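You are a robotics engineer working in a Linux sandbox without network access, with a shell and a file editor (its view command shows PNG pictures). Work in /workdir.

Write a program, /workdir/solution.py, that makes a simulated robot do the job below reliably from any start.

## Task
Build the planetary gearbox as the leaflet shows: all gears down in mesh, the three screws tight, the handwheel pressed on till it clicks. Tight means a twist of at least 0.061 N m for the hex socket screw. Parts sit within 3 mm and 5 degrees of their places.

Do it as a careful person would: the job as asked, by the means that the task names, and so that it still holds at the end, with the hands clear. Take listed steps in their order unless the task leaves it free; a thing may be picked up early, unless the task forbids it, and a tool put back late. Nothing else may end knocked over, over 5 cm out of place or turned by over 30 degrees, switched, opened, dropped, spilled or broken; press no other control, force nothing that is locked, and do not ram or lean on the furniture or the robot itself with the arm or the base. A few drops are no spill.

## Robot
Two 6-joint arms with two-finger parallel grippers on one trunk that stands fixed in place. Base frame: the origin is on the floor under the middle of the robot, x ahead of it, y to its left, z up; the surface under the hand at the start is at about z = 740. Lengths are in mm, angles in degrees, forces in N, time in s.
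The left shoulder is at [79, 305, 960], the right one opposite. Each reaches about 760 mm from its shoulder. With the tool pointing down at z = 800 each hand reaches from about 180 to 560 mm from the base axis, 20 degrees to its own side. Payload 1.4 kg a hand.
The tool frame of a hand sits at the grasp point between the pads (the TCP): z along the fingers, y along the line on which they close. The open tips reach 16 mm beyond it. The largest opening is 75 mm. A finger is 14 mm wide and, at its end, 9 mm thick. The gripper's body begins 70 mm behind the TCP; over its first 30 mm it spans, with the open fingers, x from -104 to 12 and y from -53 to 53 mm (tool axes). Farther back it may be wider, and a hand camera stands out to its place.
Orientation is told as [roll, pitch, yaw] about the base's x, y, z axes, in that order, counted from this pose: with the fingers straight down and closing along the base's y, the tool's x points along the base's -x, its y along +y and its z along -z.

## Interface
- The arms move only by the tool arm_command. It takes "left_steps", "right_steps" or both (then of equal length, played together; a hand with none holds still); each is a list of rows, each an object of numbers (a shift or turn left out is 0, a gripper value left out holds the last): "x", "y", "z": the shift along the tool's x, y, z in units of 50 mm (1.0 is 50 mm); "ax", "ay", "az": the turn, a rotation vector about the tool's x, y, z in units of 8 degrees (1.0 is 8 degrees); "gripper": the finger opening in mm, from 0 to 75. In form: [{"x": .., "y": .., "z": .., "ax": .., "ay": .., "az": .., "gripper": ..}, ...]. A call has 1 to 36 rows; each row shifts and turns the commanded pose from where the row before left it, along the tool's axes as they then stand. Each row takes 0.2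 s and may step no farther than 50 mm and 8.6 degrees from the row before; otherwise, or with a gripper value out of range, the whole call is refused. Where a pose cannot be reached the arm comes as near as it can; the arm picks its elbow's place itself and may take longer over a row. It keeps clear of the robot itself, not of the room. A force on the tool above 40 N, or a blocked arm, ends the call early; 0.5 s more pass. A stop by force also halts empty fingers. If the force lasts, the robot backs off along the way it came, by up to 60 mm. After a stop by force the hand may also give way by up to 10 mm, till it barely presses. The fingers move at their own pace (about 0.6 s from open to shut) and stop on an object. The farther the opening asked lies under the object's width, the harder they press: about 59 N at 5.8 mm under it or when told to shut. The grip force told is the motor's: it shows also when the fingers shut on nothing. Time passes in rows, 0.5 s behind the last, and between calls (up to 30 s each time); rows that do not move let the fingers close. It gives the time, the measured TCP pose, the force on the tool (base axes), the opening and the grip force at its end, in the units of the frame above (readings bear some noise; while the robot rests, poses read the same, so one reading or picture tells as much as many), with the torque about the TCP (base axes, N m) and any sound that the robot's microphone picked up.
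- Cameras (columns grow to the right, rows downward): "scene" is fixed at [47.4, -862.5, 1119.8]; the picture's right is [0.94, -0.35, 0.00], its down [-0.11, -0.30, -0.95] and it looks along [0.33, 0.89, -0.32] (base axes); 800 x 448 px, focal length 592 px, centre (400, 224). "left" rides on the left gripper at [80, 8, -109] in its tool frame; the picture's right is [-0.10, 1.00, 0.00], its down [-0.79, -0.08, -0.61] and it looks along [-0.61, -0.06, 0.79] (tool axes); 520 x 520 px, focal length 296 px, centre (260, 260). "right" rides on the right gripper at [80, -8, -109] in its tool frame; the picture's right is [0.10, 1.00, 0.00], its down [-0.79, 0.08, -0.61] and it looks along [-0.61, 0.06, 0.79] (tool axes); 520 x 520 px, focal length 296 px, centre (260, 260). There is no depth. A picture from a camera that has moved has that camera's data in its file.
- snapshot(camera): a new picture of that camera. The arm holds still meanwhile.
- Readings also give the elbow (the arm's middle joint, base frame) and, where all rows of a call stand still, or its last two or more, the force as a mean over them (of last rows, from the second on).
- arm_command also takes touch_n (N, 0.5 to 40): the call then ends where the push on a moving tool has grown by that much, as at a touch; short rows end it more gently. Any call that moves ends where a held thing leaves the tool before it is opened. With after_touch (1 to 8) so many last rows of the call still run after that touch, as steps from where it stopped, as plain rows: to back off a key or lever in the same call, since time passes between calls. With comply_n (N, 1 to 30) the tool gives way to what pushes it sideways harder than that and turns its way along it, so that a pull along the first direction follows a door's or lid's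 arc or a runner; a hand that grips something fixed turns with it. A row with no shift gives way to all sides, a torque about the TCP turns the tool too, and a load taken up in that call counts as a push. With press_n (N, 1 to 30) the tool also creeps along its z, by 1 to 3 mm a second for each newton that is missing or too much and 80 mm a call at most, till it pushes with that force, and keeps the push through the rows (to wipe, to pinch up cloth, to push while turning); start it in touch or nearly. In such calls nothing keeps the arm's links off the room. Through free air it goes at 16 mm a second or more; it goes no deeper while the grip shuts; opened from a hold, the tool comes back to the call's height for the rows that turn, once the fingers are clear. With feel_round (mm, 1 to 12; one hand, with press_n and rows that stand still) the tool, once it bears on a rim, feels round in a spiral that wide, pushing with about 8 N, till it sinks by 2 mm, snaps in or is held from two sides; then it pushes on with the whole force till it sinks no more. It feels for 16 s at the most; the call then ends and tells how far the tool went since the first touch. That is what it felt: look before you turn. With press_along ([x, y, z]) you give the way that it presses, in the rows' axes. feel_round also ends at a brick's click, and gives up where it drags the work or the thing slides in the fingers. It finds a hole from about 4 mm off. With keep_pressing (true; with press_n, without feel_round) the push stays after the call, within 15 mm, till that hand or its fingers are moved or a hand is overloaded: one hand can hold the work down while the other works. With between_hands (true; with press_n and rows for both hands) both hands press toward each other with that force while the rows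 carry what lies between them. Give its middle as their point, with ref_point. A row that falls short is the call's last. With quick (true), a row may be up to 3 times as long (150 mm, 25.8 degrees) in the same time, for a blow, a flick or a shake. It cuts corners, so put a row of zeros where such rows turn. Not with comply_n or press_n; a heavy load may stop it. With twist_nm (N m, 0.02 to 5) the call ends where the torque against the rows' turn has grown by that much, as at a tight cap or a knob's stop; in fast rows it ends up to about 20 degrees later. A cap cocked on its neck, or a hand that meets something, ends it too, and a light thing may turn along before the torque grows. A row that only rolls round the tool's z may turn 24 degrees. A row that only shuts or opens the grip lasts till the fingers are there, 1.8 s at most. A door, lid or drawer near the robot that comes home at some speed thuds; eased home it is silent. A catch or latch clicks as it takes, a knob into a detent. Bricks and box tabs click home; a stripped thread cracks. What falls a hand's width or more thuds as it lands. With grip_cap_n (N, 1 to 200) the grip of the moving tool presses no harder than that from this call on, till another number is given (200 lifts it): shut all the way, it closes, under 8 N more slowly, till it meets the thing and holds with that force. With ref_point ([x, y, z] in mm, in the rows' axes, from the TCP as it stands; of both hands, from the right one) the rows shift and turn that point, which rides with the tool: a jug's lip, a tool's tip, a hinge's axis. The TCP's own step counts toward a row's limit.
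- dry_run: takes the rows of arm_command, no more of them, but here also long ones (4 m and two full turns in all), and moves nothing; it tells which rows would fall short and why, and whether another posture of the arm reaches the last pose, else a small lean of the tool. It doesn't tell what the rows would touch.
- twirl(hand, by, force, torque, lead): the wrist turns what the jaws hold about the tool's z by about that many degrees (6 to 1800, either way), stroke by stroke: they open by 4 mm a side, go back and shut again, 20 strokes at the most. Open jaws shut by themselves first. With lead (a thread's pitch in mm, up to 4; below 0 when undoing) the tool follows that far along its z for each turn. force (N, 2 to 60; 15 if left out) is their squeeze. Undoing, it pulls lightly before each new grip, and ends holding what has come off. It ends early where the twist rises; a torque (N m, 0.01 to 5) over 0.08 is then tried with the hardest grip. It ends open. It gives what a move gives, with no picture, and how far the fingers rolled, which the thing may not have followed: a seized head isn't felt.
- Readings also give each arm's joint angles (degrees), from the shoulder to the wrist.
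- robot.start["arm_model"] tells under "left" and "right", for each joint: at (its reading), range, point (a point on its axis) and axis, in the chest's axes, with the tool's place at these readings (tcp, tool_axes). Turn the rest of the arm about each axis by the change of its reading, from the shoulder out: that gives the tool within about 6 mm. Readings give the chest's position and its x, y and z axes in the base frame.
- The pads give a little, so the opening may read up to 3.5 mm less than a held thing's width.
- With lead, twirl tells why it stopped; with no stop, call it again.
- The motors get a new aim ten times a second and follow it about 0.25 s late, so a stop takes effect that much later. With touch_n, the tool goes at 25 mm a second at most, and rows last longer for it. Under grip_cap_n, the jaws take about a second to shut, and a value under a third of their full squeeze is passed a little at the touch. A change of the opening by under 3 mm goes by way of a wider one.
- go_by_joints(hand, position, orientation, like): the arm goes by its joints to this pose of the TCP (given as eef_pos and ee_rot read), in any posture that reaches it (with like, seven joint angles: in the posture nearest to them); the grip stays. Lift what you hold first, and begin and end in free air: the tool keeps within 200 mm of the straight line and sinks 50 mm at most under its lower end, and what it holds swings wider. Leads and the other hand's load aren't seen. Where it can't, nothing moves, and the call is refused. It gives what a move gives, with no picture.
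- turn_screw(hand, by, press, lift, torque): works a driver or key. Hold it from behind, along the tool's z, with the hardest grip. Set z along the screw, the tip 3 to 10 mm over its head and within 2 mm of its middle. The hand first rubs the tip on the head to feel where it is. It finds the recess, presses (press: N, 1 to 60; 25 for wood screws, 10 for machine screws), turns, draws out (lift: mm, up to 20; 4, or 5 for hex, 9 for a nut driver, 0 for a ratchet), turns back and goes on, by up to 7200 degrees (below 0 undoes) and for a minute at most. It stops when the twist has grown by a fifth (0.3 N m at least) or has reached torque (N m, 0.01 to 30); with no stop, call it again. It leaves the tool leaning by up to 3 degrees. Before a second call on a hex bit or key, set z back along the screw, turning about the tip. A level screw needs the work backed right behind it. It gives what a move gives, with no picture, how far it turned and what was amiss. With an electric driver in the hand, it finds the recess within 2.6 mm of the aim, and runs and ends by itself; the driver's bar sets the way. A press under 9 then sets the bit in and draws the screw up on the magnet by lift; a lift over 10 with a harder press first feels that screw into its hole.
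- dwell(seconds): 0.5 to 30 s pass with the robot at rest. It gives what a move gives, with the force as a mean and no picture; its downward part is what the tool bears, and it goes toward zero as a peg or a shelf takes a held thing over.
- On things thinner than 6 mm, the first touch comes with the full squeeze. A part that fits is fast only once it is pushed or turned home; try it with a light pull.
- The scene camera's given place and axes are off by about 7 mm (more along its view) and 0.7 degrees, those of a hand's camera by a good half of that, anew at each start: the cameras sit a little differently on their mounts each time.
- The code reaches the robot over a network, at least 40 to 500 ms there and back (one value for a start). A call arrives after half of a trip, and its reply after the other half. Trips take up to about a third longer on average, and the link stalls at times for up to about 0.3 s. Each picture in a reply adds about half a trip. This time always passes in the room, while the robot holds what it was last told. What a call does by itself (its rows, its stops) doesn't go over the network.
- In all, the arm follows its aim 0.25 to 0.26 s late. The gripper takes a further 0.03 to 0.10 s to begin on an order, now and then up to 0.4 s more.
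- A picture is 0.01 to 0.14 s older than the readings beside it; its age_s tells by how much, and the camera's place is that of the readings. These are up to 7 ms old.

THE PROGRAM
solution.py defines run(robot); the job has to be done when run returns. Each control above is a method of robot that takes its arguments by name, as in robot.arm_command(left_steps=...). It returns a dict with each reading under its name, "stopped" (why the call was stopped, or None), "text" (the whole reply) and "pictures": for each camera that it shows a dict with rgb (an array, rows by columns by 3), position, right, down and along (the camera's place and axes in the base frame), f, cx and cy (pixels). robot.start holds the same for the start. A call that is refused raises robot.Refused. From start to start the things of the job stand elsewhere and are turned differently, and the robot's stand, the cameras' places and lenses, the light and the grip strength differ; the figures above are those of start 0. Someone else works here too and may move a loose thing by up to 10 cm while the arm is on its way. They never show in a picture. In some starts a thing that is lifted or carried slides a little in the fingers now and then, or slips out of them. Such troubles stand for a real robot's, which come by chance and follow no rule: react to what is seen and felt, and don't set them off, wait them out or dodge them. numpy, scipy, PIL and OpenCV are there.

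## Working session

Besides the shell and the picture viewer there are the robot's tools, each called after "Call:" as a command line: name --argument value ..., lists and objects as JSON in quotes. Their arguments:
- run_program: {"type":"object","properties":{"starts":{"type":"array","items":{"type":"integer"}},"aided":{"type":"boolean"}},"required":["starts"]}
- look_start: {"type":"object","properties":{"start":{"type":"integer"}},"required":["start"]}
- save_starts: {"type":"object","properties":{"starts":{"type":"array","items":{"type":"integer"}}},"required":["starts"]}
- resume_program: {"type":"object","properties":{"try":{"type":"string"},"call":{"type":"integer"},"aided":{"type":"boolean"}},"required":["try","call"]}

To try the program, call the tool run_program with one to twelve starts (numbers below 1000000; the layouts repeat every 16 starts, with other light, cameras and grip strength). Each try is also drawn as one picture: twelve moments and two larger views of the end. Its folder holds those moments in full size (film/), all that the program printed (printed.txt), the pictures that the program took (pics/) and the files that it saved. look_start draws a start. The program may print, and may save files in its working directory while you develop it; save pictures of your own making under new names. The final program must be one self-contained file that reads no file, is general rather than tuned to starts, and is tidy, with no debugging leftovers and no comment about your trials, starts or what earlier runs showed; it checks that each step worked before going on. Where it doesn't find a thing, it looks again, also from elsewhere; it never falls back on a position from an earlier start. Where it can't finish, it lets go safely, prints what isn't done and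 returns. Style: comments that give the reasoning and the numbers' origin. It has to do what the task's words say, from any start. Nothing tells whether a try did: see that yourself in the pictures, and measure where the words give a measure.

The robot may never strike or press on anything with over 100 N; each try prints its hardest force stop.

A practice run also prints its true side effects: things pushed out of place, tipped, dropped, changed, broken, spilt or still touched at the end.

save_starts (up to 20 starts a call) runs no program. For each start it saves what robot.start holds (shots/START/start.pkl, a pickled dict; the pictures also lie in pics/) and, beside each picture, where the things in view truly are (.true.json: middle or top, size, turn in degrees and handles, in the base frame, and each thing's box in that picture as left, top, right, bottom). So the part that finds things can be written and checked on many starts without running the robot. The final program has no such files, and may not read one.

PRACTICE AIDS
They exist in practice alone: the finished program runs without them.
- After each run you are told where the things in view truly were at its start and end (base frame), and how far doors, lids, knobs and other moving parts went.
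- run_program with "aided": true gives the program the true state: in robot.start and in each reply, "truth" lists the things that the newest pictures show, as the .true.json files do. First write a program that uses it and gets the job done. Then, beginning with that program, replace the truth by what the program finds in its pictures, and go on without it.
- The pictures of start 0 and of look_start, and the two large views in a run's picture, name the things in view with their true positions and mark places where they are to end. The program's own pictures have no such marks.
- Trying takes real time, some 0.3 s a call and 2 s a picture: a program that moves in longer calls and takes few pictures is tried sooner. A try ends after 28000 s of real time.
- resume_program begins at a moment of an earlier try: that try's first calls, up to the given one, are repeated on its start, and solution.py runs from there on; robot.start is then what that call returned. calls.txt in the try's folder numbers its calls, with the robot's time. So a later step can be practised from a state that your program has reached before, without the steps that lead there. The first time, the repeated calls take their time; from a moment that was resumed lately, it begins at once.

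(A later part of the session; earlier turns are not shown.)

```bash
cd /workdir; cat src/65_work.py | tail -n +361
```

```text
        outward, away = seat.p * [1, 1, 0] / POST_CIRCLE * (kind is PLANET), 0.4

        def tool(height):
            meshed = nearest_alike(kind, self.seats(kind)[0], seat.yaw).R @ rz(TOOTH_SEARCH[clashes] * kind.period)
            return self.base @ Pose([*seat.p[:2], height], meshed) @ hand.hold

        def part():
            return self.base.inverse() @ hand.part

        def check():
            view = hand.look()
            score = self.see_held(view)
            self.see_base(view, 3)
            self.see_gears(view)
            return score
        # A trial run stops just short of the work: it shows how the joints trail there.
        hand.descend(tool(first + 4))
        check()
        note(" @ trial", where(self, hand, seat), hand.trail)
        hand.heard = ""
        for along, across in SEARCH[:5] if kind is RING else SEARCH:
            # Held parts seem about 0.5 mm nearer to the camera than they are.
            along = (along / 2 if kind is PLANET else along) - 0.5
            dither = rz(hand.pose.yaw + 180) @ [along, across, 0] + self.base.R @ outward * away
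            hand.descend(tool(entry).moved(aside + dither), beyond=5, height=30 + first - entry)
            note(" @ in", where(self, hand, seat), hand.force, "aside", rz(-hand.pose.yaw - 180) @ aside, along, across, away)
            aside = made_up(aside, self.base.R @ (part().p - seat.p) - dither)
            for _ in range(2):
                height = part().p[2]
                hand.press(max(height - rest, 0) if height < entry - 3 else 1, push)
                note(" @ on", where(self, hand, seat), hand.force)
                if not rest + 1.5 < part().p[2] < min(entry - 3, height - 1):
                    break
            if entry == first and 0.5 < part().p[2] - first < 8:        # nothing stands that high
                hand.felt_at(hand.part.p[2] + first - 0.5 - part().p[2])
                note(" @ lower", where(self, hand, seat))
            if part().p[2] > rest + 2 and (kind in (PLANET, RING) or part().p[2] < entry - 2):
                # Teeth that stand on teeth, and a part that sticks in its fit, come free when it is rocked.
                swing = 120 / max(kind.radius, 20)
                hand.swivel(hand.part.p, swing * np.array([0.5, 1, 0.5, 0, -0.5, -1, -0.5, 0]), push)
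                hand.press(max(part().p[2] - rest, 0) if part().p[2] < entry - 2 else 1, push)
                note(" @ rocked", where(self, hand, seat), hand.force)
            if kind is HANDWHEEL and part().p[2] < entry - 3 and not hand.heard:
                hand.press(2, 2.5 * push)
            # A planet that gets onto its bearing again and again, but not down, is held up by the fingers.
            entered += kind is PLANET and part().p[2] < entry - 2.2
            if hand.heard if kind is HANDWHEEL else part().p[2] < down or entered > 2:
                return Pose(seat.p, rz(part().yaw) if kind is not KEEPER else seat.R)
            level, height = self.base.p[2], part().p[2]
            if check() < 0.8 and kind is RING:
                raise Trouble("the ring gear has tilted in the fingers")
            self.base = self.base.moved(UP * (level - self.base.p[2]))      # the arm bends while it pushes
            note(" @ down", where(self, hand, seat), hand.force)
            clashes += kind in (PLANET, RING) and height > 20.5
            if height > entry + 1.2:
                away = away + 1.0 if away < 3 else 0.0
            elif height > entry - 2.2:
                away = max(away - 0.7, -0.6)
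        raise Trouble(f"the {kind.name} did not go down")

    def insert_screw(self, hand, push=PUSH):
        """Lower the held screw into a hole of the keeper, and tell that seat.

        The hole leaves the shank 0.25 mm all round, so it is sought in the picture itself. Pictures tell heights
        poorly: the tip first feels the keeper beside the hole, and is in when it gets lower than that.
        """
        seat, aside = self.approach(hand), np.zeros(3)
        top, axes, viewwise = self.base.p[2] + KEEPER_TOP, (self.base @ seat).R, rz(hand.pose.yaw + 180)

        # The hole is 6 mm deep. Near its shoulder an arm is stiff, and would push the screw askew if sent that far.
        overshoot = np.clip(flat(self.base.p - shoulder(hand.side)) / 50, 4.5, 6.5)

        def lower(place, beyond=overshoot):
            """Tells how far from this place the tip has come to rest."""
            hand.descend(Pose(place, axes) @ hand.hold, beyond, height=30)
            note(" @ in" if beyond else " @ trial", viewwise.T @ (hand.part.p - place), hand.force)
            return hand.part.p - place

        def mouth():
            return Pose([*self.base.at(seat.p + UP * 6)[:2], top])

        def see_hole():
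            """From just above the keeper, where the screw stands 11 mm beyond the hole in the picture."""
            sight = hand.part.p - (hand.pose @ hand.mount).p
            lower(mouth().p + viewwise @ [11, 0, 0] + 9 * sight / sight[2], 0)
            view = hand.look()
            self.see_held(view)
            self.see_base(view, 3)
            place, score = view.find_pattern(view.tinted(bright), mouth(), HOLE_PATTERN, 2.7, 0.15)
            clear = view.shows(place + circle(3.3, 0, 12), view.free_of(hand.load(view.tool))).all()
            snap(view, "hole", SCREW, Pose(place))
            note(" hole", viewwise.T @ (place - mouth().p), score, clear)
            return place if score > 0.45 and clear else mouth().p
        hole = see_hole()
        for _ in range(3):
            # Toward the hub, a push cannot tip the keeper off its posts.
            miss = lower(hole + polar(6, heading(self.base.p - hole)))
            hand.felt_at(top)
            if miss[2] > -3:            # lower down, it may have met nothing
                break
        dips = 0
        for count, dither in enumerate(SCREW_SEARCH @ viewwise.T):
            if count % 3 == 2:
                hole = see_hole()
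            aside = made_up(aside, miss + aside)
            miss = lower(hole + dither + aside)
            if miss[2] > 1:
                hand.felt_at(top)
            if push:
                hand.press(max(6 + miss[2], 0) if miss[2] < -2.5 else 1, push)
                if 2 < top - hand.part.p[2] < 4.5:
                    hand.press(6 + hand.part.p[2] - top, push)
            note(" @ on", viewwise.T @ (hand.part.p - hole), hand.part.p[2] - top + 34.5, hand.force, truly(self, hand))
            # Fingers that lean far meet the keeper when the tip is 2 mm in; from there the screw drops by itself.
            dips += not push and hand.part.p[2] < top - 1.4
            if hand.part.p[2] < top - (4 if push else 3) or dips > 1:
                return seat
        raise Trouble("the screw did not go down")

    def insert_lying(self, hand):
        """A screw that was taken lying goes in with the hand leaning the other way.

        It would swivel between the pads under a push, so it is only lowered.
        """
        screw = hand.thing
        screw.kind, hand.hold, hand.first_hold = SCREW, STOOD_UP.inverse() @ hand.hold, None
        try:
            return self.insert_screw(hand, push=0)
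        except Trouble:
            screw.kind, hand.hold, hand.first_hold = LYING, STOOD_UP @ hand.hold, None
            raise

    def add(self, kind):
        things = [thing for thing in self.loose if thing.kind is kind or (thing.kind, kind) == (LYING, SCREW)]
        if not things:
            raise Trouble(f"a {kind.name} was not found")
        if kind is PLANET and not self.placed(PLANET):
            self.order_posts()
        # A lying screw needs the most room, so it gets the first choice of a hole.
        thing = min(things, key=lambda thing: (self.failures_at(thing), thing.kind is not LYING, flat(thing.pose.p - self.base.p)))
        hand = self.fetch(thing)
        thing.pose = {SCREW: self.insert_screw, LYING: self.insert_lying}.get(thing.kind, self.insert)(hand)
        self.loose.remove(thing)
        self.built.append(thing)
        self.let_go(hand)
        for _ in range(3):
            view = hand.look()
            self.see_base(view)
            self.see_gears(view)
            seen = self.sighted(view, thing, 6)
            if seen.score > 0.45 and flat(seen.p - thing.pose.p) < 4.5:
                return
            hand.rise(25)
        self.built.remove(thing)
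        raise Trouble(f"the {kind.name} does not show on its seat")

    # ------------------------------------------------------------ the screws

    def strokes(self, screw):
        """The hand, lean and yaws (clockwise) of the longest stroke round a screw."""
        room, place = self.room(screw), self.base.at([*screw.pose.p[:2], KEEPER_TOP - 8])
        options = []
        for hand, lean in product(self.hands, (0, 7, -7, 14, -14)):
            yaws = hand.outward(place) + np.arange(105, -106, -7.0)
            tools = [Pose(place) @ holding(SCREW, yaw, lean) for yaw in yaws]
            free = [min(hand.spare(tool, PUSH), hand.spare(tool.moved(UP * 35))) > 4
                    and room.clearance(tool, (8, SCREW_OPENING), self.base.p[2] + KEEPER_TOP + 1) > 2 for tool in tools]
            for good, run in groupby(zip(yaws, free), lambda pair: pair[1]):
                run = [yaw for yaw, _ in run]
                if good and len(run) > 3:           # a leaning finger grips less of the head
                    worth = np.log(len(run) - 1) - (lean / 11) ** 2 - flat(place - shoulder(hand.side)) / 2000
                    options.append((worth - 0.3 * screw.tried.count((hand, lean)), hand, lean, run))
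        if not options:
            raise Trouble("no hand can turn a screw")
        return max(options, key=lambda option: option[0])[1:]

    def come_to_head(self, hand, screw, hold, z, beyond=0.0):
        """Bring the fingertips to height z over a screw; tells how far off they are, by a new picture."""
        def goal():
            return Pose([*self.base.at(screw.pose.p + UP * 10)[:2], z - GRIPS[SCREW].tips]) @ hold
        hand.descend(goal(), beyond, height=26)
        view = hand.look()
        snap(view, "head", SCREW, self.base @ Pose([*screw.pose.p[:2], KEEPER_TOP - 10]))
        if not self.see_base(view, 5) and not self.find_base([view]):
            raise Trouble("the base is not where it was")
        note("  regrip" if not beyond else "  felt", rz(-hand.pose.yaw - 180) @ (hand.pose.p - goal().p), z + hand.pose.p[2] - goal().p[2] - self.base.p[2] - KEEPER_TOP, self.base.yaw, hand.force, "t", hand.reply["time_s"])
        return hand.pose.p - goal().p

    def feel_head(self, hand, screw, hold, z):
        """The height of a screw's top, felt with shut fingers near height z; pictures tell it less well."""
        hand.rise(z + TIP + 12 - hand.pose.p[2])
        hand.set_grip(0)
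        for _ in range(4):
            off = self.come_to_head(hand, screw, hold, z, beyond=6)
            z += off[2] if flat(off) < 2.5 else 0
            if flat(off) < 2.5 and off[2] > -2.5:
                hand.rise(12)
                hand.set_grip(SCREW_OPENING)
                return z
        raise Trouble("a screw's head was not felt")

    def take_head(self, hand, screw, hold, z, lowest):
        """Shut the fingers on a screw's head, with their tips at about height z."""
        for _ in range(8):
            off = self.come_to_head(hand, screw, hold, z)
            if flat(off) < 1.8 and lowest - z < off[2] < 0.7:
                hand.set_grip(SCREW_SQUEEZE)
                if hand.opening > 5:
                    return
                hand.set_grip(SCREW_OPENING)
        raise Trouble("the fingers did not get hold of a screw's head")

    def tighten(self, screw):
        """Drive a screw in with the fingers, stroke by stroke, until its head is down and it resists three times.

        The robot's own twirl lets these soft arms wander off the head, so each stroke starts from a
        fresh, checked grip. The pads slip at about twice the twist asked for, which spares the thread.
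        """
        hand, lean, yaws = self.strokes(screw)
        screw.tried.append((hand, lean))        # should this fail, another way is likelier to work
        hold, resisted = holding(SCREW, yaws[0], lean), 0
        note("== tighten", hand.name, lean, len(yaws) * 7, "t", hand.reply["time_s"])
        self.travel(hand, Pose(self.base.at([*screw.pose.p[:2], KEEPER_TOP + 25])) @ hold, 0)
        gap = max(HEAD_GAP - screw.turned * PITCH / 360, 0)
        top = self.feel_head(hand, screw, hold, self.base.p[2] + KEEPER_TOP + HEAD_HEIGHT + gap)
        if top < self.base.p[2] + KEEPER_TOP + 2.2:
            self.built.remove(screw)
            raise Trouble("a screw is not in its hole")
        home = top - gap
        for _ in range(30 + int(2500 / (yaws[0] - yaws[-1]))):
            # The tips must stay off the keeper, or the screw would pull them onto it and seem tight.
            self.take_head(hand, screw, hold, top - HEAD_GRIP - min(top - home, 1) / 2, home - HEAD_GRIP - 1)
            free = (top - home) * 360 / PITCH - 60          # degrees that it should still turn easily
            fast = free > 60 and not resisted
            angles = np.arange(0, min(yaws[0] - yaws[-1], free if fast else 105) + 1, 7 if fast else 3)[1:]
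            centre, before = self.base.at(screw.pose.p), hand.pose.yaw
            hand.swivel(centre, [0], PUSH)
            stopped = hand.swivel(centre, -angles, PUSH, twist_nm=TIGHT * (2 if fast else 1))["stopped"]
            angle = (before - hand.pose.yaw + 20) % 360 - 20
            note("   stroke", screw.turned, angle, angles[-1], "STOP" if stopped else "", hand.twist, hand.opening, hand.reply[hand.name + "_finger_force"])
            screw.turned += angle
            top = max(top - angle * PITCH / 360, home)
            resisted = resisted + 1 if stopped and hand.opening > 5 else 0
            hand.ease()
            hand.set_grip(SCREW_OPENING)
            if resisted > 2:
                top, resisted = self.feel_head(hand, screw, hold, top), 0
                note("  head", top - home)
                if top < home + 1 and screw.turned > HEAD_GAP * 360 / PITCH:
                    screw.tight = True
                    hand.rise(30)
                    return
                top = max(top, home)
        raise Trouble("a screw did not get tight")

    # ------------------------------------------------------------ the whole

    def empty_hands(self):
        """Set down what is held, and lift both hands off the work."""
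        for hand in self.hands:
            if hand.thing is not None and hand.holds():
                hand.rise(45)
                self.put_down(hand)
            elif hand.pose.p[2] < 830:
                hand.set_grip(min(hand.opening + 8, 75))
                hand.rise(45)
            hand.thing = hand.hold = None

    def persist(self, step):
        """Do a step; when it fails, start it over from a new look at the bench."""
        for failures in range(6):
            try:
                if failures:
                    self.empty_hands()
                    self.look_again(closer=failures > 1)
                return step()
            except Trouble as trouble:
                print(f"A step failed: {trouble}.")
                note("!! trouble", trouble)
        raise Trouble("one step failed six times")

    def advance(self):
        """The next step in the leaflet's order: bearings, sun, planets, ring, keeper, screws, handwheel."""
        kind = next(kind for kind in PARTS if len(self.placed(kind)) < kind.count)
        slack = [screw for screw in self.placed(SCREW) if not screw.tight]
        # All three screws go in before one is turned: they keep the keeper on its posts.
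        if slack and kind is HANDWHEEL:
            self.tighten(slack[0])
        else:
            self.add(kind)

    def build(self):
        self.survey()
        self.persist(self.take_stock)
        for _ in range(24):             # 16 steps, and some that may have to be done again
            if self.undone():
                self.persist(self.advance)

    def withdraw(self):
        """Leave the bench with empty hands; a part for which no free place is found is set down where it hangs."""
        for _ in range(3):
            try:
                self.empty_hands()
                for hand in self.hands:
                    self.park(hand)
                return
            except Trouble as trouble:
                print(f"Clearing the hands failed: {trouble}.")
            for hand in self.hands:
                with suppress(Trouble):
                    if hand.thing is not None and hand.holds():
                        hand.press(hand.part.p[2] - TABLE, 0)
                        self.let_go(hand)

    def undone(self):
        missing = [(kind.count - len(self.placed(kind)), kind.name) for kind in PARTS]
        slack = sum(not screw.tight for screw in self.placed(SCREW))
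        return [f"{count} x {name} to put in" for count, name in missing if count] + [f"{slack} x screw to tighten"] * (slack > 0)


def run(robot):
    cv2.setNumThreads(1)            # the pictures are small; more threads only cost processor time
    job = Job(robot)
    try:
        job.build()
    except Trouble as trouble:
        print(f"Giving up: {trouble}.")
    job.withdraw()
    print("Not done: " + ", ".join(job.undone()) if job.undone() else "The gearbox is built.")
```

```bash
cd /workdir; cat src/55_grasp.py src/50_room.py
```

```text
# ---------------------------------------------------------------- grasps

class Grip:
    """How a kind of part is held: where on the part, how wide it is there, and how high the fingertips end."""

    def __init__(self, width, tips, gap, at=0.0, ways=(0.0,), straddle=None):
        self.width, self.tips, self.at, self.ways = width, tips, at, ways
        self.opening = straddle or width + 2 * gap      # wide enough for the tips to reach the ground beside it


# at is the distance from the part's middle along its x; ways are the tool's yaws in the part's frame.
GRIPS = {
    BEARING: Grip(22, 0.5, 5),
    SUN: Grip(9.6, 16.5, 7, straddle=42),       # by the shaft: the teeth must stay free
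    PLANET: Grip(39, 1.5, 6),                   # the pads close on two teeth each
    RING: Grip(10.5, 2, 7, 51.7, (90, -90)),    # by its wall; it is wider than the gripper
    KEEPER: Grip(16, 0.7, 6, 23),               # across an arm, with the hub toward the camera
    SCREW: Grip(8.5, 10.3, 7),                  # by the head
    LYING: Grip(8.5, 0.5, 8.5, -1.5, range(0, 360, 30)),    # by the head, so that the shank sticks out
    HANDWHEEL: Grip(33, 1.5, 7),
}
LEANS = (0, 7, -7, 14, -14, 21, -21, 28, 35, 42, 45, 48)
BUILDING_LEAN = 21              # with more, the camera sees too little of a seat
LYING_LEAN = 42                 # with less, the gripper's body is in the way once a lying screw is upright
HOVER = 45.0


def tips_height(kind, lean):
    """How far above a part's underside the fingers end. A steep lean only moves a screw, and takes it deeper."""
    return 4.0 if kind is SCREW and lean > BUILDING_LEAN else GRIPS[kind].tips


def holding(kind, yaw, lean):
    """The tool's pose in a part's frame."""
    grip = GRIPS[kind]
    # A leaning finger ends in a corner 6.5 mm off its middle; it should meet the part 3 mm from its end, or higher.
    height = tips_height(kind, lean) + TIP * np.cos(np.radians(lean)) + 6.5 * abs(np.sin(np.radians(lean)))
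    back = min(TIP - 3, (height - grip.tips - 2) / np.cos(np.radians(lean))) * np.sin(np.radians(lean))
    return Pose(polar(-back, yaw, height) + [grip.at, 0, 0], tool_axes(yaw, lean))


def alike(kind, pose):
    """All the poses in which a part looks the same."""
    return [pose @ Pose([0, 0, 0], rz(angle)) for angle in np.arange(0, 360, kind.period or 10)]


def nearest_alike(kind, pose, yaw):
    return pose @ Pose([0, 0, 0], rz(yaw - pose.yaw + wrap(pose.yaw - yaw, kind.period or 1e-3)))


def within_reach(hand, pose):
    """High poses reach less far, so they are drawn in toward the shoulder."""
    for _ in range(25):
        if leeway(hand.joints(pose)) > 1:
            break
        pose = pose.moved(polar(-8, hand.outward(pose.p)))
    return pose


def vantage(hand, target, swing, ahead, height, lean):
    """A pose from which the camera looks at a target; as near to the wanted one as the arm gets, or None."""
    yaw = hand.outward(target) + swing
    place = target + polar(ahead, yaw, height)
    for _ in range(40):
        pose = Pose(place, tool_axes(yaw, lean))
        if hand.spare(pose) > 5:
            return pose
        if leeway(hand.joints(pose)) > 5:
            place = place + [10, 0, 0]          # too near the robot's stand
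        else:
            place = place - polar(10, hand.outward(place))
            lean = min(lean + 1.5, 25)
            yaw = heading(target - place + polar(110, yaw))
    return None


def cheapest(options, cost_of):
    """The lowest total cost and its option. Options come as (known part of the cost, option)."""
    best = np.inf, None
    for known, option in sorted(options, key=lambda pair: pair[0]):
        if known >= best[0] - 0.05:
            break
        cost = known + cost_of(option)
        if cost < best[0]:
            best = cost, option
    return best


def twist(hand, tool):
    """What it costs to have the wrist turned away from its middle."""
    return 0.4 * (wrap(tool.yaw + 180 - hand.outward(tool.p)) / 90) ** 2


def effort(hand, room, tool, openings, floor):
    """How awkward a tool pose and the way down to it are; infinite where they are not possible."""
    spare = hand.spare(tool, PUSH)
    if spare > 2:
        spare = min(spare, hand.spare(tool.moved(UP * (HOVER + 10))))
    if spare <= 2:
        return np.inf
    clear = room.clearance(tool, openings, floor)
    if clear < -4:              # less than that may be an error of the places, and the soft arm gives way to it
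        return np.inf
    # With the elbow nearly straight, the joints stick on the way down.
    return 3 * ramp(spare, 14, 2) ** 2 + 12 * ramp(clear, 6, -4) ** 2 + ramp(hand.joints(tool)[2], 52, 36)


def best_pick(hand, room, thing, lean, way):
    """The least effort to take a thing with this lean, and the thing's pose that goes with it."""
    hold, grip = holding(thing.kind, way, lean), GRIPS[thing.kind]

    def cost_of(pose):
        tool = pose @ hold
        # A screw's head stands out over the board's edge, so a finger may rest on the board beside it.
        ledge = room.footing(tool, grip.opening) * (thing.kind is SCREW and lean <= BUILDING_LEAN)
        lowest = tool.moved(UP * (ledge - tips_height(thing.kind, lean)))
        cost = effort(hand, room, lowest, (grip.width, grip.opening), pose.p[2] + ledge) + ledge / 6
        if cost < np.inf:
            cost += sum(0.7 * room.hides((tool @ hand.mount).p + UP * rise, pose) for rise in (0, HOVER))
        return cost
    # A lying screw is best taken by its sides, else by its ends; taken aslant, it may jump away.
    aslant = (thing.kind is LYING) * (2 * (way % 180 > 0) + 2 * (way % 90 > 0))
    # The back of the finger inside the ring passes over its teeth, unless a lean lifts it.
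    scraping = (thing.kind is RING) * max(7 - lean, 0) / 4
    return cheapest([(aslant + scraping + twist(hand, pose @ hold), pose) for pose in alike(thing.kind, thing.pose)], cost_of)


def viewpoint(hand, room, thing, tool, opening, higher):
    """A pose near this one, if possible so much higher, from which the camera sees a thing past the key."""
    steps = product(range(-120, 121, 20), (0, 20, 40, 60))
    for swing, rise in sorted(steps, key=lambda step: abs(step[0]) + abs(step[1] - higher)):
        pose = Pose(thing.p + UP * rise, rz(swing)) @ Pose(-thing.p) @ tool
        if not room.hides((pose @ hand.mount).p, thing) and (
                swing == rise == 0 or hand.spare(pose) > 3 and room.clearance(pose, (opening,)) > 12):
            return pose
    return tool


def best_place(hand, room, kind, seats, hold, floor=0.0):
    """The least effort to set a held part on one of these seats, and that seat as the part should lie."""
    openings = GRIPS[kind].width, GRIPS[kind].width + 7
    return cheapest([(twist(hand, pose @ hold), pose) for seat in seats for pose in alike(kind, seat)],
                    lambda pose: effort(hand, room, pose @ hold, openings, floor))


def clear_way(hand, room, goal, opening, load=None):
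    """Poses that lead the hand to a goal, as low as the things on the bench allow; load: points in the tool frame."""
    start = hand.pose
    points = gripper_points(opening)[::3]
    points = points if load is None else np.vstack([points, load])
    ways = []
    for z in range(int(min(start.p[2], goal.p[2])), 975, 15):
        way = [within_reach(hand, Pose([*pose.p[:2], max(z, pose.p[2])], pose.R)) for pose in (start, goal)]
        if min(leeway(hand.joints(pose)) for pose in way) < -2:
            continue
        aims = hand.rows_to(hand.joints(way[0]), hand.joints(way[1]), 20)
        # On its way the tool sags by up to 12 mm and cuts the corners.
        clear = min(room.gaps(hand.true_pose(q).at(points) - UP * 12).min() for q in aims)
        if clear > 12:
            return way
        ways.append((clear, way))
    if not ways or max(clear for clear, _ in ways) < 0:
        raise Trouble("there is no clear way")
    return max(ways, key=lambda way: way[0])[1]

# ---------------------------------------------------------------- free room

def along_line(corners, spacing):
    """Points on a chain of straight lines, at most spacing apart."""
    corners = np.array(corners, float)
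    return np.vstack([np.linspace(a, b, 2 + int(np.linalg.norm(b - a) / spacing)) for a, b in zip(corners, corners[1:])])


# A finger meets things as a stack of boxes that stand out from its visible slope; they were felt against the
# board's edge. For each box: where its back ends, how thick it is, and its underside (tool x, y and z).
FINGER_BOXES = ((-7, 9, TIP), (-32, 9, 3.7), (-44, 11, -8.6), (-58, 16, -21), (-75, 21, -33), (-94, 26, -45.5), (-104, 26, -58))


@lru_cache(maxsize=64)
def gripper_points(*openings):
    """Points on the gripper's underside in the tool frame (from the description and from pictures)."""
    points = []
    for opening, sign in product(openings, (1, -1)):
        front = 7
        for back, thick, z in FINGER_BOXES:
            edge = [(front, 0, z), (back, 0, z), (back, thick, z), (7, thick, z)]
            points.append((along_line(edge, 6) + [0, opening / 2, 0]) * [1, sign, 1])
            front = back
    for z in (-68, -100):
        points.append(along_line([(12, -50, z), (12, 50, z), (-104, 50, z), (-104, -50, z), (12, -50, z)], 10))
    points.append(along_line([(-45, -50, -68), (-45, 50, -68)], 10))
    points.append(circle(90, -150, 36) - [TCP_FROM_WRIST[0], 0, 0])                 # the wrist's motor
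    for y in (-18, 0, 18):                                                          # the camera on its bar
        points.append(along_line([(10, y / 2, -117), (64, y, -117), (80, y, -106), (96, y, -122)], 8))
    return np.vstack(points)


class Room:
    """What stands on the bench, as upright blocks with rounded corners, and the leaflets behind them."""

    def __init__(self, backdrop, base, board):
        self.backdrop, self.board = backdrop, board
        self.blocks = np.zeros((0, 8))
        self.add_base(base)
        self.add_board(board)

    def add(self, pose, top, radius=0.0, at=(0, 0), half=(0, 0), hollow=-1e3):
        """A block in the frame of a pose: a box of these half sizes, grown by radius, with a round hollow."""
        block = [*pose.at([*at, top]), np.radians(pose.yaw), *half, radius, hollow]
        self.blocks = np.vstack([self.blocks, block])

    def add_part(self, kind, pose):
        if kind is KEEPER:
            for angle in POST_ANGLES:
                self.add(pose @ Pose([0, 0, 0], rz(angle)), kind.height, 8, (23, 0), (23, 0))
        elif kind is RING:
            self.add(pose, kind.height, kind.radius, hollow=46)
        elif kind is SUN:
            self.add(pose, 14, kind.radius)
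            self.add(pose, kind.height, 5)
        else:
            self.add(pose, kind.height, kind.radius)

    def add_base(self, base):
        self.add(base, DISC_TOP, DISC_RADIUS)
        self.add(base, POST_TOP, 3)
        for angle in POST_ANGLES:
            self.add(base, POST_TOP, 4, polar(POST_CIRCLE, angle)[:2])

    def add_board(self, board):
        self.add(board, BOARD_TOP, 0, (-9, 71.5), (48, 104.5))
        self.add(board, HOLDER_TOP, 10.5)
        self.add(board, HANDLE_TOP, 0, half=(36, 10))
        for peg in PEGS:
            self.add(board, PEG_SHOULDER, 6, peg)
            self.add(board, PEG_TOP, 3.5, peg)

    def gaps(self, points, floor=0.0, filled=False):
        """Distance from each point to the nearest thing that is higher than its floor; below 0 inside it."""
        x, y, top, yaw, half_x, half_y, radius, hollow = self.blocks.T
        hollow = hollow - 1e3 * filled
        dx, dy = points[:, :1] - x, points[:, 1:2] - y
        u = np.abs(dx * np.cos(yaw) + dy * np.sin(yaw)) - half_x
        v = np.abs(dy * np.cos(yaw) - dx * np.sin(yaw)) - half_y
        beside = np.hypot(np.maximum(u, 0), np.maximum(v, 0)) + np.minimum(np.maximum(u, v), 0) - radius
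        beside, above = np.maximum(beside, hollow - np.hypot(dx, dy)), points[:, 2:] - top
        gaps = np.hypot(np.maximum(beside, 0), np.maximum(above, 0)) + np.minimum(np.maximum(beside, above), 0)
        gaps = np.where(top > np.reshape(floor, (-1, 1)) + 0.5, gaps, np.inf)
        # The leaflets lean back by about 32 degrees from the upright.
        before = np.interp(points[:, 1], *self.backdrop) - points[:, 0]
        return np.minimum(gaps.min(1), 0.85 * before + 0.53 * (points[:, 2] - TABLE))

    def on_board(self, place, margin=0.0):
        x, y, _ = self.board.inverse().at(place)
        return BOARD_SIDES[0] + margin < x < BOARD_SIDES[1] - margin and BOARD_SIDES[2] + margin < y < BOARD_SIDES[3] - margin

    def footing(self, tool, opening):
        """The height over the bench at which open fingertips meet the ground: one may come down on the board."""
        return BOARD_TOP * any(self.on_board(tool.at([0, side * (opening / 2 + 4.5), TIP]), 2) for side in (1, -1))

    def hides(self, eye, thing):
        """Whether the key or its holder stands between a camera and a thing."""
        x, y, z = self.board.inverse().at(np.linspace(thing.at([0, 0, 7]), eye, 60)).T
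        handle = (np.abs(x) < 42) & (np.abs(y) < 16) & (z > HANDLE_BOTTOM - 6) & (z < HANDLE_TOP + 6)
        return bool(np.any(handle | (np.hypot(x, y) < 14) & (z < HOLDER_TOP + 3)))

    def clearance(self, tool, openings, floor=0.0):
        """How free a gripper is at this pose, with its tips at work just above floor.

        Its upper parts are less well known and must keep farther off.
        """
        points = gripper_points(*openings)
        gaps = self.gaps(tool.at(points), floor * (points[:, 2] == TIP))
        return float(np.min(gaps - 5 * ramp(points[:, 2], -20, -60)))


class Bench:
    """A map of where the views show bare wood, and where the white leaflets begin behind the parts."""
    STEP, MIDDLE, HALF = 5.0, Pose([600, 0, TABLE]), 700

    def __init__(self, views):
        def laid_flat(view, mask):
            return view.from_above(mask.astype(np.float32) * view.free, self.MIDDLE, self.HALF, self.STEP)
        seen = sum(laid_flat(view, view.free) for view in views)
        self.wood = sum(laid_flat(view, view.tinted(wood)) for view in views) / np.maximum(seen, 1)
        paper = sum(laid_flat(view, view.tinted(white) > 0.9 * wood_level(view)) for view in views)
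        ticks = np.arange(len(seen)) * self.STEP - self.HALF
        sheets = (paper > np.maximum(self.wood, 0.2) * seen) & (ticks + self.MIDDLE.p[0] > 400)      # steel only glints
        sheets = cv2.morphologyEx(sheets.astype(np.uint8), cv2.MORPH_CLOSE, np.ones((7, 7)))
        sheets = cv2.morphologyEx(sheets, cv2.MORPH_OPEN, np.ones((15, 7)))         # wider than any part
        front = np.argmax(sheets, 1)
        # A leaflet stands on the bench; pale floor beyond the bench's end has no wood before it.
        standing = sheets.any(1) & (self.wood[np.arange(len(front)), front - 8] > 0.5)
        standing = cv2.blur(standing[:, None].astype(np.float32), (1, 21))[:, 0] > 0.45
        front = np.where(standing & sheets.any(1), ticks[front] + self.MIDDLE.p[0], 1200.0)
        self.backdrop = ticks, cv2.erode(front[:, None], np.ones((5, 1)))[:, 0] - self.STEP

    def bare(self, points):
        return np.nan_to_num(sample(self.wood, (points[..., :2] - self.MIDDLE.p[:2] + self.HALF) / self.STEP))
```

```bash
cd /workdir; cat src/40_hand.py; grep -n -E "^(==|!!)" runs/036_start217/log.txt | head -20; sed -n 715,740p runs/036_start214/log.txt | cut -c1-400
```

```text
# ---------------------------------------------------------------- the arms
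# Friction makes each joint stop short of its command (degrees, measured from the readings).
TRAIL_DOWN = np.array([0.35, 0.65, 0.35, -0.35, 0.0, 0.0])       # on a straight way down
TRAIL_UP = np.array([0.0, -0.8, -0.85, 0.6, 0.0, 0.0])
FRICTION = np.array([0.35, 0.72, 0.6, 0.47, 0.4, 0.4])           # half the difference between the two
SAG = np.array([0.0, -0.07, -0.25, 0.12, 0.0, 0.0])              # their mean
SWING_BACK = 1.0                # the first joint comes from this far aside, so that it always trails the same way
SWING_PLAY = 0.17               # its gear's play to either side, which the readings do not show
PUSH = 4.0                      # N; enough to seat a part, and to keep the loose base from sliding
STIFFNESS = np.array([40.0, 40.0, 40.0, 10.0, 10.0, 10.0])      # N m per radian, from pressing on the bench
# The robot keeps the corners of the gripper's body and of its camera ahead of these x (found by dry runs).
BODY_CORNERS = np.array([[x, y, z] for x in (12, -104) for y in (-53, 53) for z in (-70, -100)] + [[96, 0, -122]], float)
BODY_LIMITS = np.array([174.0] * 8 + [112.0])
STAND_FRONT, STAND_TOP = 172.0, 879.0       # lower down, the stand reaches farther out toward the camera


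class Hand:
    """One arm. Poses given to and by it are true ones: the readings, corrected by the calibration."""

    def __init__(self, robot, name):
        self.robot, self.name = robot, name
        self.side = 1 if name == "right" else -1
        self.offsets, self.mount = np.zeros(6), camera_mount(self.side)
        self.fingers, self.sightings = None, []
        self.gains = np.ones(3, np.float32)     # they take out its camera's colour cast
        self.thing = self.hold = None       # the part that it holds, and the tool's pose in that part's frame
        self.first_hold = None              # that pose as the first picture showed it
        self.q, self.play, self.heard = None, 0.0, ""
        self.read(robot.start)
        self.aim = self.q.copy()            # the commanded joint angles
        self.trail = TRAIL_DOWN             # how far they lay beyond the readings after the last way down
        self.touching = False

    def read(self, reply):
        self.reply = reply
        axes = Rotation.from_euler("xyz", reply[self.name + "_ee_rot"], degrees=True).as_matrix() @ DOWN
        q = inverse(Pose(reply[self.name + "_eef_pos"], axes), self.side)
        if q is None:
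            q = np.delete(reply[self.name + "_joint angles"], 2)
        if self.q is not None:
            self.play = np.clip(q[0] - self.q[0], -SWING_PLAY, SWING_PLAY)
        q[0] -= self.play
        self.q = q
        self.opening = reply[self.name + "_opening"]
        self.force = np.array(reply[self.name + "_force"])
        self.heard += str(reply.get("heard") or "")
        note("  heard", reply["heard"]) if reply.get("heard") else 0
        return reply

    def true_pose(self, q):
        return forward(q + self.offsets, self.side)

    @property
    def pose(self):
        return self.true_pose(self.q)

    @property
    def part(self):
        """The pose of the held part."""
        return self.pose @ self.hold.inverse()

    def load(self, tool):
        """Solids that cover the held part, if any, with the tool at this pose."""
        return [] if self.thing is None else self.thing.kind.solids(tool @ self.hold.inverse(), 1)

    def holds(self):
        """Whether the part is still there; the pads give by up to 3.5 mm."""
        return self.opening > GRIPS[self.thing.kind].width - 4.5

    def felt_at(self, z):
        """The held part's underside is truly at height z. Pictures only fix its line of sight, so it lies on that."""
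        sight = self.part.p - (self.pose @ self.mount).p
        self.hold = self.first_hold = self.part.moved(sight * (z - self.part.p[2]) / sight[2]).inverse() @ self.pose

    def joints(self, pose):
        """The readings at which the tool truly has this pose, or None."""
        q = inverse(pose, self.side)
        return None if q is None else q - self.offsets

    def spare(self, pose, push=0.0):
        """How far a pose is from being out of reach: degrees of a joint, or half the mm to the robot's stand.

        The robot judges the commanded pose, which lies well beyond the true one while the hand pushes down.
        """
        q = self.joints(pose)
        if q is None:
            return -90.0
        pushing = push and pose.p[0] < 330
        corners = forward(q + TRAIL_DOWN + self.thrust(q, push) if pushing else q, self.side).at(BODY_CORNERS)
        gaps = [*(corners[:, 0] - BODY_LIMITS), max(corners[-1, 0] - STAND_FRONT, corners[-1, 2] - STAND_TOP)]
        return min(leeway(q), float(min(gaps)) / 2)

    def outward(self, place):
        """The yaw at which the camera lies between this place and the arm's first axis."""
        return heading(place - shoulder(self.side))

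    def look(self):
        return View(self, self.robot.snapshot(camera=self.name)["pictures"][self.name])

    def send(self, aims, grip=None, **options):
        """Command these joint angles one row each, in as many calls as it takes."""
        for first in range(0, len(aims), 36):
            rows, before, last = [], self.aim, forward(self.aim, self.side)
            for aim in aims[first:first + 36]:
                pose = forward(aim, self.side)
                shift, turned = last.R.T @ (pose.p - last.p) / 50, turn_vector(last.R.T @ pose.R) / 8
                rows.append(dict(zip(("x", "y", "z", "ax", "ay", "az"), map(float, [*shift, *turned]))))
                if grip is not None:
                    rows[-1]["gripper"] = float(grip)
                last, self.aim = pose, np.array(aim)
            try:
                reply = self.read(self.robot.arm_command(**{self.name + "_steps": rows}, **options))
            except self.robot.Refused as refusal:
                self.aim = before
                raise Trouble(f"the robot refused a move ({refusal})") from refusal
            if reply["stopped"] or "short" in reply["text"]:
                self.aim = self.q.copy()        # the robot has set its commanded pose to the measured one
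                note("  cut", reply["stopped"], [line[:200] for line in reply["text"].split("\n") if "short" in line]) if not (reply["stopped"] and "twist_nm" in options) else 0
                if reply["stopped"] and "twist_nm" not in options:
                    raise Trouble(reply["stopped"])
                break
        return reply

    def jump(self, aim):
        """Command joint angles outright; rows only add to the last command, so their errors pile up."""
        pose = forward(aim, self.side)
        angles = Rotation.from_matrix(pose.R @ DOWN).as_euler("xyz", degrees=True)
        try:
            self.read(self.robot.go_by_joints(hand=self.name, position=pose.p.tolist(), orientation=angles.tolist(),
                                              like=np.insert(aim, 2, 0).tolist()))
            self.aim = np.array(aim)
        except self.robot.Refused:
            note("jump refused", aim)
            self.send(self.rows_to(self.aim, aim, 15.0))

    def rows_to(self, start, goal, step):
        """Joint angles on the way from one set to another, at most step mm and 8 degrees apart."""
        a, b = forward(start, self.side), forward(goal, self.side)
        way = [forward(start + (goal - start) * share, self.side) for share in np.linspace(0, 1, 9)]
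        length = 8 * max(np.linalg.norm(u.p - v.p) for u, v in zip(way, way[1:]))
        angle = 8 * max(np.linalg.norm(turn_vector(u.R.T @ v.R)) for u, v in zip(way, way[1:]))
        count = int(np.ceil(max(length / step, angle / 8, 1)))
        aims = []
        for share in np.arange(1, count + 1) / count:
            q = start + (goal - start) * share
            pose = forward(q, self.side)
            # Joint space never leaves the reach; short ways are made straight, long ones level.
            straight = a.p + (b.p - a.p) * share
            place = straight if flat(b.p - a.p) < 60 else np.append(pose.p[:2], straight[2])
            better = inverse(Pose(place, pose.R), self.side)
            aims.append(better if leeway(better) > 0 else q)
        return aims

    def go(self, *poses, step=30.0, grip=None, rest=1):
        """Move through these poses; friction leaves the tool up to about 8 mm short."""
        aims = [self.aim]
        for pose in poses:
            goal = self.joints(pose)
            if leeway(goal) < -2:
                raise Trouble("a place is out of reach")
            aims += self.rows_to(aims[-1], np.clip(goal, LOWEST, HIGHEST), step)
        return self.send(aims[1:] + [aims[-1]] * rest, grip)

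    def set_grip(self, opening, **options):
        return self.send([self.aim], opening, **options)

    def toward(self, q, place):
        """Joint angles like q, but with the TCP at this place; the last two joints and the pitch are kept."""
        ways = np.array([[0, 0, 0, 0, 0, 0], [1, 0, 0, 0, 0, 0], [0, 1, 0, -1, 0, 0], [0, 0, 1, -1, 0, 0]], float)
        for _ in range(5):
            places = self.true_pose(q + 0.01 * ways).p
            slopes = (places[1:] - places[0]).T * 100
            q = q + np.clip(np.linalg.lstsq(slopes, place - places[0], rcond=0.02)[0], -15, 15) @ ways[1:]
        return q

    def lifted(self, q, height):
        return self.toward(q, self.true_pose(q).p + UP * height)

    def descend(self, goal, beyond=0.0, height=32.0):
        """Come straight down to a pose, and go on beyond it unless something is in the way.

        The joints stick and slip in short moves. Only on a long, steady way down do they trail by the
        same amount each time, so each correction is made by going up and coming down again.
        """
        wanted = self.joints(goal)
        if leeway(wanted) < 0:
            raise Trouble("a place is out of reach")
        if self.touching or self.pose.p[2] < goal.p[2] + 5:
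            self.rise(goal.p[2] + height / 2 - self.pose.p[2])
        aim = self.lifted(wanted, height) - [SWING_BACK, 0, 0, 0, 0, 0]
        aim[1] = min(aim[1], wanted[1] - 3 * FRICTION[1])       # far out, the shoulder would turn too little to slip
        for joint in (4, 5):
            error = wanted[joint] - self.q[joint]
            aim[joint] = wanted[joint] + np.sign(error) * FRICTION[joint] if abs(error) > 0.4 else self.q[joint]
        self.jump(aim)
        # What the wrist's last joints still lack is made up for by the others.
        wanted[4:] = self.q[4:]
        wanted = self.toward(wanted, goal.p)
        heights = np.linspace(height, -beyond, 1 + int(np.ceil((height + beyond) / 3.5)))[1:]
        aims = [self.lifted(wanted, z) + self.trail for z in heights]
        self.send(aims + aims[-1:])
        self.touching = beyond > 0
        if not self.touching and self.pose.p[2] < goal.p[2] + 4:
            self.trail = self.trail + 0.6 * (self.aim - self.q - self.trail) * [1, 1, 1, 1, 0, 0]
            self.trail = TRAIL_DOWN + np.clip(self.trail - TRAIL_DOWN, -0.6, 0.6)

    def thrust(self, q, force):
        """How far the command must lie beyond these joint angles to push straight down with this force."""
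        levers = (self.true_pose(q).p[2] - self.true_pose(q + 0.01 * np.eye(6)).p[:, 2]) / np.radians(0.01) / 1000
        return np.degrees(force * levers / STIFFNESS)

    def press(self, depth, force):
        """Go on straight down by this depth from where the tool stands, and push there."""
        wanted = self.lifted(self.q, -depth)
        aims = self.rows_to(self.aim, wanted + self.trail + self.thrust(wanted, force), 4.0)
        self.touching = True
        return self.send(aims + aims[-1:])

    def follow(self, poses, push, **options):
        """Move through close poses with each joint's friction made up for, and push down meanwhile."""
        aims, last = [self.aim], self.q
        for pose in poses:
            q = self.joints(pose)
            if q is None:
                raise Trouble("a place is out of reach")
            lead = FRICTION * np.clip((q - last) / 0.15, -1, 1)
            aims += self.rows_to(aims[-1], q + SAG + lead + self.thrust(q, push), 20.0)
            last = q
        self.touching = True
        return self.send(aims[1:], **options)

    def swivel(self, centre, angles, push, **options):
        """Turn the tool about the upright through a point, by each of these angles from where it stands."""
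        hold = Pose(centre).inverse() @ self.pose
        return self.follow([Pose(centre, rz(angle)) @ hold for angle in angles], push, **options)

    def rise(self, height, step=10.0, grip=None):
        """Go straight up from where the tool stands."""
        level = self.q + TRAIL_UP + [self.play, 0, 0, 0, 0, 0]
        aims = self.rows_to(self.aim, level, 15.0)
        self.touching = False
        return self.send(aims + self.rows_to(level, self.lifted(level, max(height, 1)), step), grip)

    @property
    def twist(self):
        """The torque (N m) with which the work resists a clockwise turn; the wrist's friction is in it."""
        return float(self.reply[self.name + "_moment"][2])

    def ease(self):
        """Take the push off, without moving."""
        aim = self.q + 0.5 * self.trail
        return self.send(self.rows_to(self.aim, aim, 10.0))
41:== bearing [529.4 -269.1 758.0] direct right 0 0.09 0.00 0.10 0.09 t 111.70
66:== bearing [509.4 -315.2 752.0] direct right 0 0.01 0.18 0.19 0.01 t 186.70
91:== bearing [492.7 -357.6 752.0] direct right 0 2.61 0.19 2.80 2.07 t 227.60
99:!! trouble the bearing is not where it was
126:== bearing [479.6 -405.4 752.0] direct right -14 12.09 0.23 14.24 12.41 t 320.60
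128:!! trouble stopped in row 7 (right hand): the force on the tool passed its limit at 41 N (the readings are from after the stop); the commanded pose is now the measured one
155:== bearing [479.3 -406.0 752.0] direct right -14 7.66 0.17 9.80 7.97 t 433.40
177:== sun gear [380.7 -330.2 740.0] direct right 0 0.01 1.61 1.62 0.01 t 515.10
203:== planet [552.7 112.3 740.0] relay left 14 0.00 0.41 4.47 0.31 t 562.30
216:== planet [385.3 -60.5 740.0] direct right 0 0.95 0.41 1.35 0.26 t 605.00
247:== planet [446.8 152.5 740.0] relay left 0 0.00 0.33 inf 0.00 t 659.50
261:== planet [385.0 -60.6 740.0] direct right 0 0.80 0.33 1.13 0.23 t 701.60
297:== planet [576.2 243.5 740.0] relay left 14 0.00 0.00 inf 0.32 t 752.80
311:== planet [385.4 -61.4 740.0] direct right 0 0.51 0.00 0.51 0.21 t 798.70
353:== ring gear [453.0 3.4 740.0] direct right 7 0.00 1.15 1.15 0.11 t 848.50
408:== keeper [590.7 -172.2 740.0] direct right -7 1.09 0.48 2.38 1.11 t 949.70
431:== screw [417.8 -265.1 740.0] direct right 7 0.73 0.00 1.22 0.31 t 1021.40
461:== screw [540.5 -25.7 740.0] direct right -7 1.49 0.00 1.98 0.71 t 1075.30
491:== screw [596.6 3.4 740.0] relay left 35 0.00 0.00 inf 1.96 t 1131.60
506:== screw [429.9 -1.1 740.0] direct right 0 0.12 0.00 0.12 0.12 t 1185.20
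   # 132 head
 base [-0.0 -0.3 0.0] 0.00 [-0.0 0.1] 53 0 
 keeper [0.6 -0.1 26.5] -0.03 0.75 0.54
  regrip [-1.0 0.5 -0.4] 5.28 89.07 [0.4 -0.3 1.3] t 1546.50
   stroke 126.14 20.95 21.00  0.03 7.00 42.60
   # 133 head
 base [0.4 -0.0 -0.1] -0.00 [-0.0 0.0] 51 0 
 keeper [0.7 -0.1 26.5] -0.03 0.76 0.55
  regrip [0.4 0.1 0.8] 6.44 89.05 [-0.7 -0.1 1.0] t 1557.10
   # 134 head
 base [-0.4 0.3 0.2] -0.00 [-0.0 0.1] 49 0 
 keeper [0.6 -0.1 26.5] 0.08 0.76 0.54
  regrip [0.1 0.7 0.1] 5.51 89.13 [-0.9 -0.3 1.2] t 1562.60
  cut stopped in row 1 (right hand): the force on the tool passed its limit at 40 N (the readings are from after the stop); the commanded pose is now the measured one 
!! trouble stopped in row 1 (right hand): the force on the tool passed its limit at 40 N (the readings are from after the stop); the commanded pose is now the measured one
 spot [9.2 -0.6 0.3] 0.75
 base [4.1 -1.0 -0.2] 0.00 [0.0 -0.1] 49 0 
 keeper [0.2 0.2 26.5] -0.44 0.87 1.00
board [414.8 -337.9 740.0] 0.00 [418.4 -338.8 740.0] 0.92 0.74 [417.0 -338.9 740.0] -0.03 0.71 [415.7 -340.3 740.0] 0.10 0.85 [415.2 -339.2 740.0] 0.06 0.87
   judged lying screw [341.3 403.7 740.0] 6.00 0.77 0.72 0.32 0.74 6
   judged lying screw [392.9 532.2 740.0] 174.00 0.76 0.70 0.41 0.81 6
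   judged lying screw [402.1 404.4 740.0] 6.00 0.76 0.63 0.32 0.76 5
   judged lying screw [350.1 533.2 740.0] 0.00 0.79 0.65 0.27 0.82 4
   judged screw [578.1 485.2 740.0] 0.00 0.56 0.52 5.83 0.38 6
   judged lying screw [573.4 458.8 740.0] -180.00 0.59 0.56 5.45 0.07 6
   judged lying screw [372.0 548.1 740.0] 84.00 0.73 0.60 1.12 0.68 4
```

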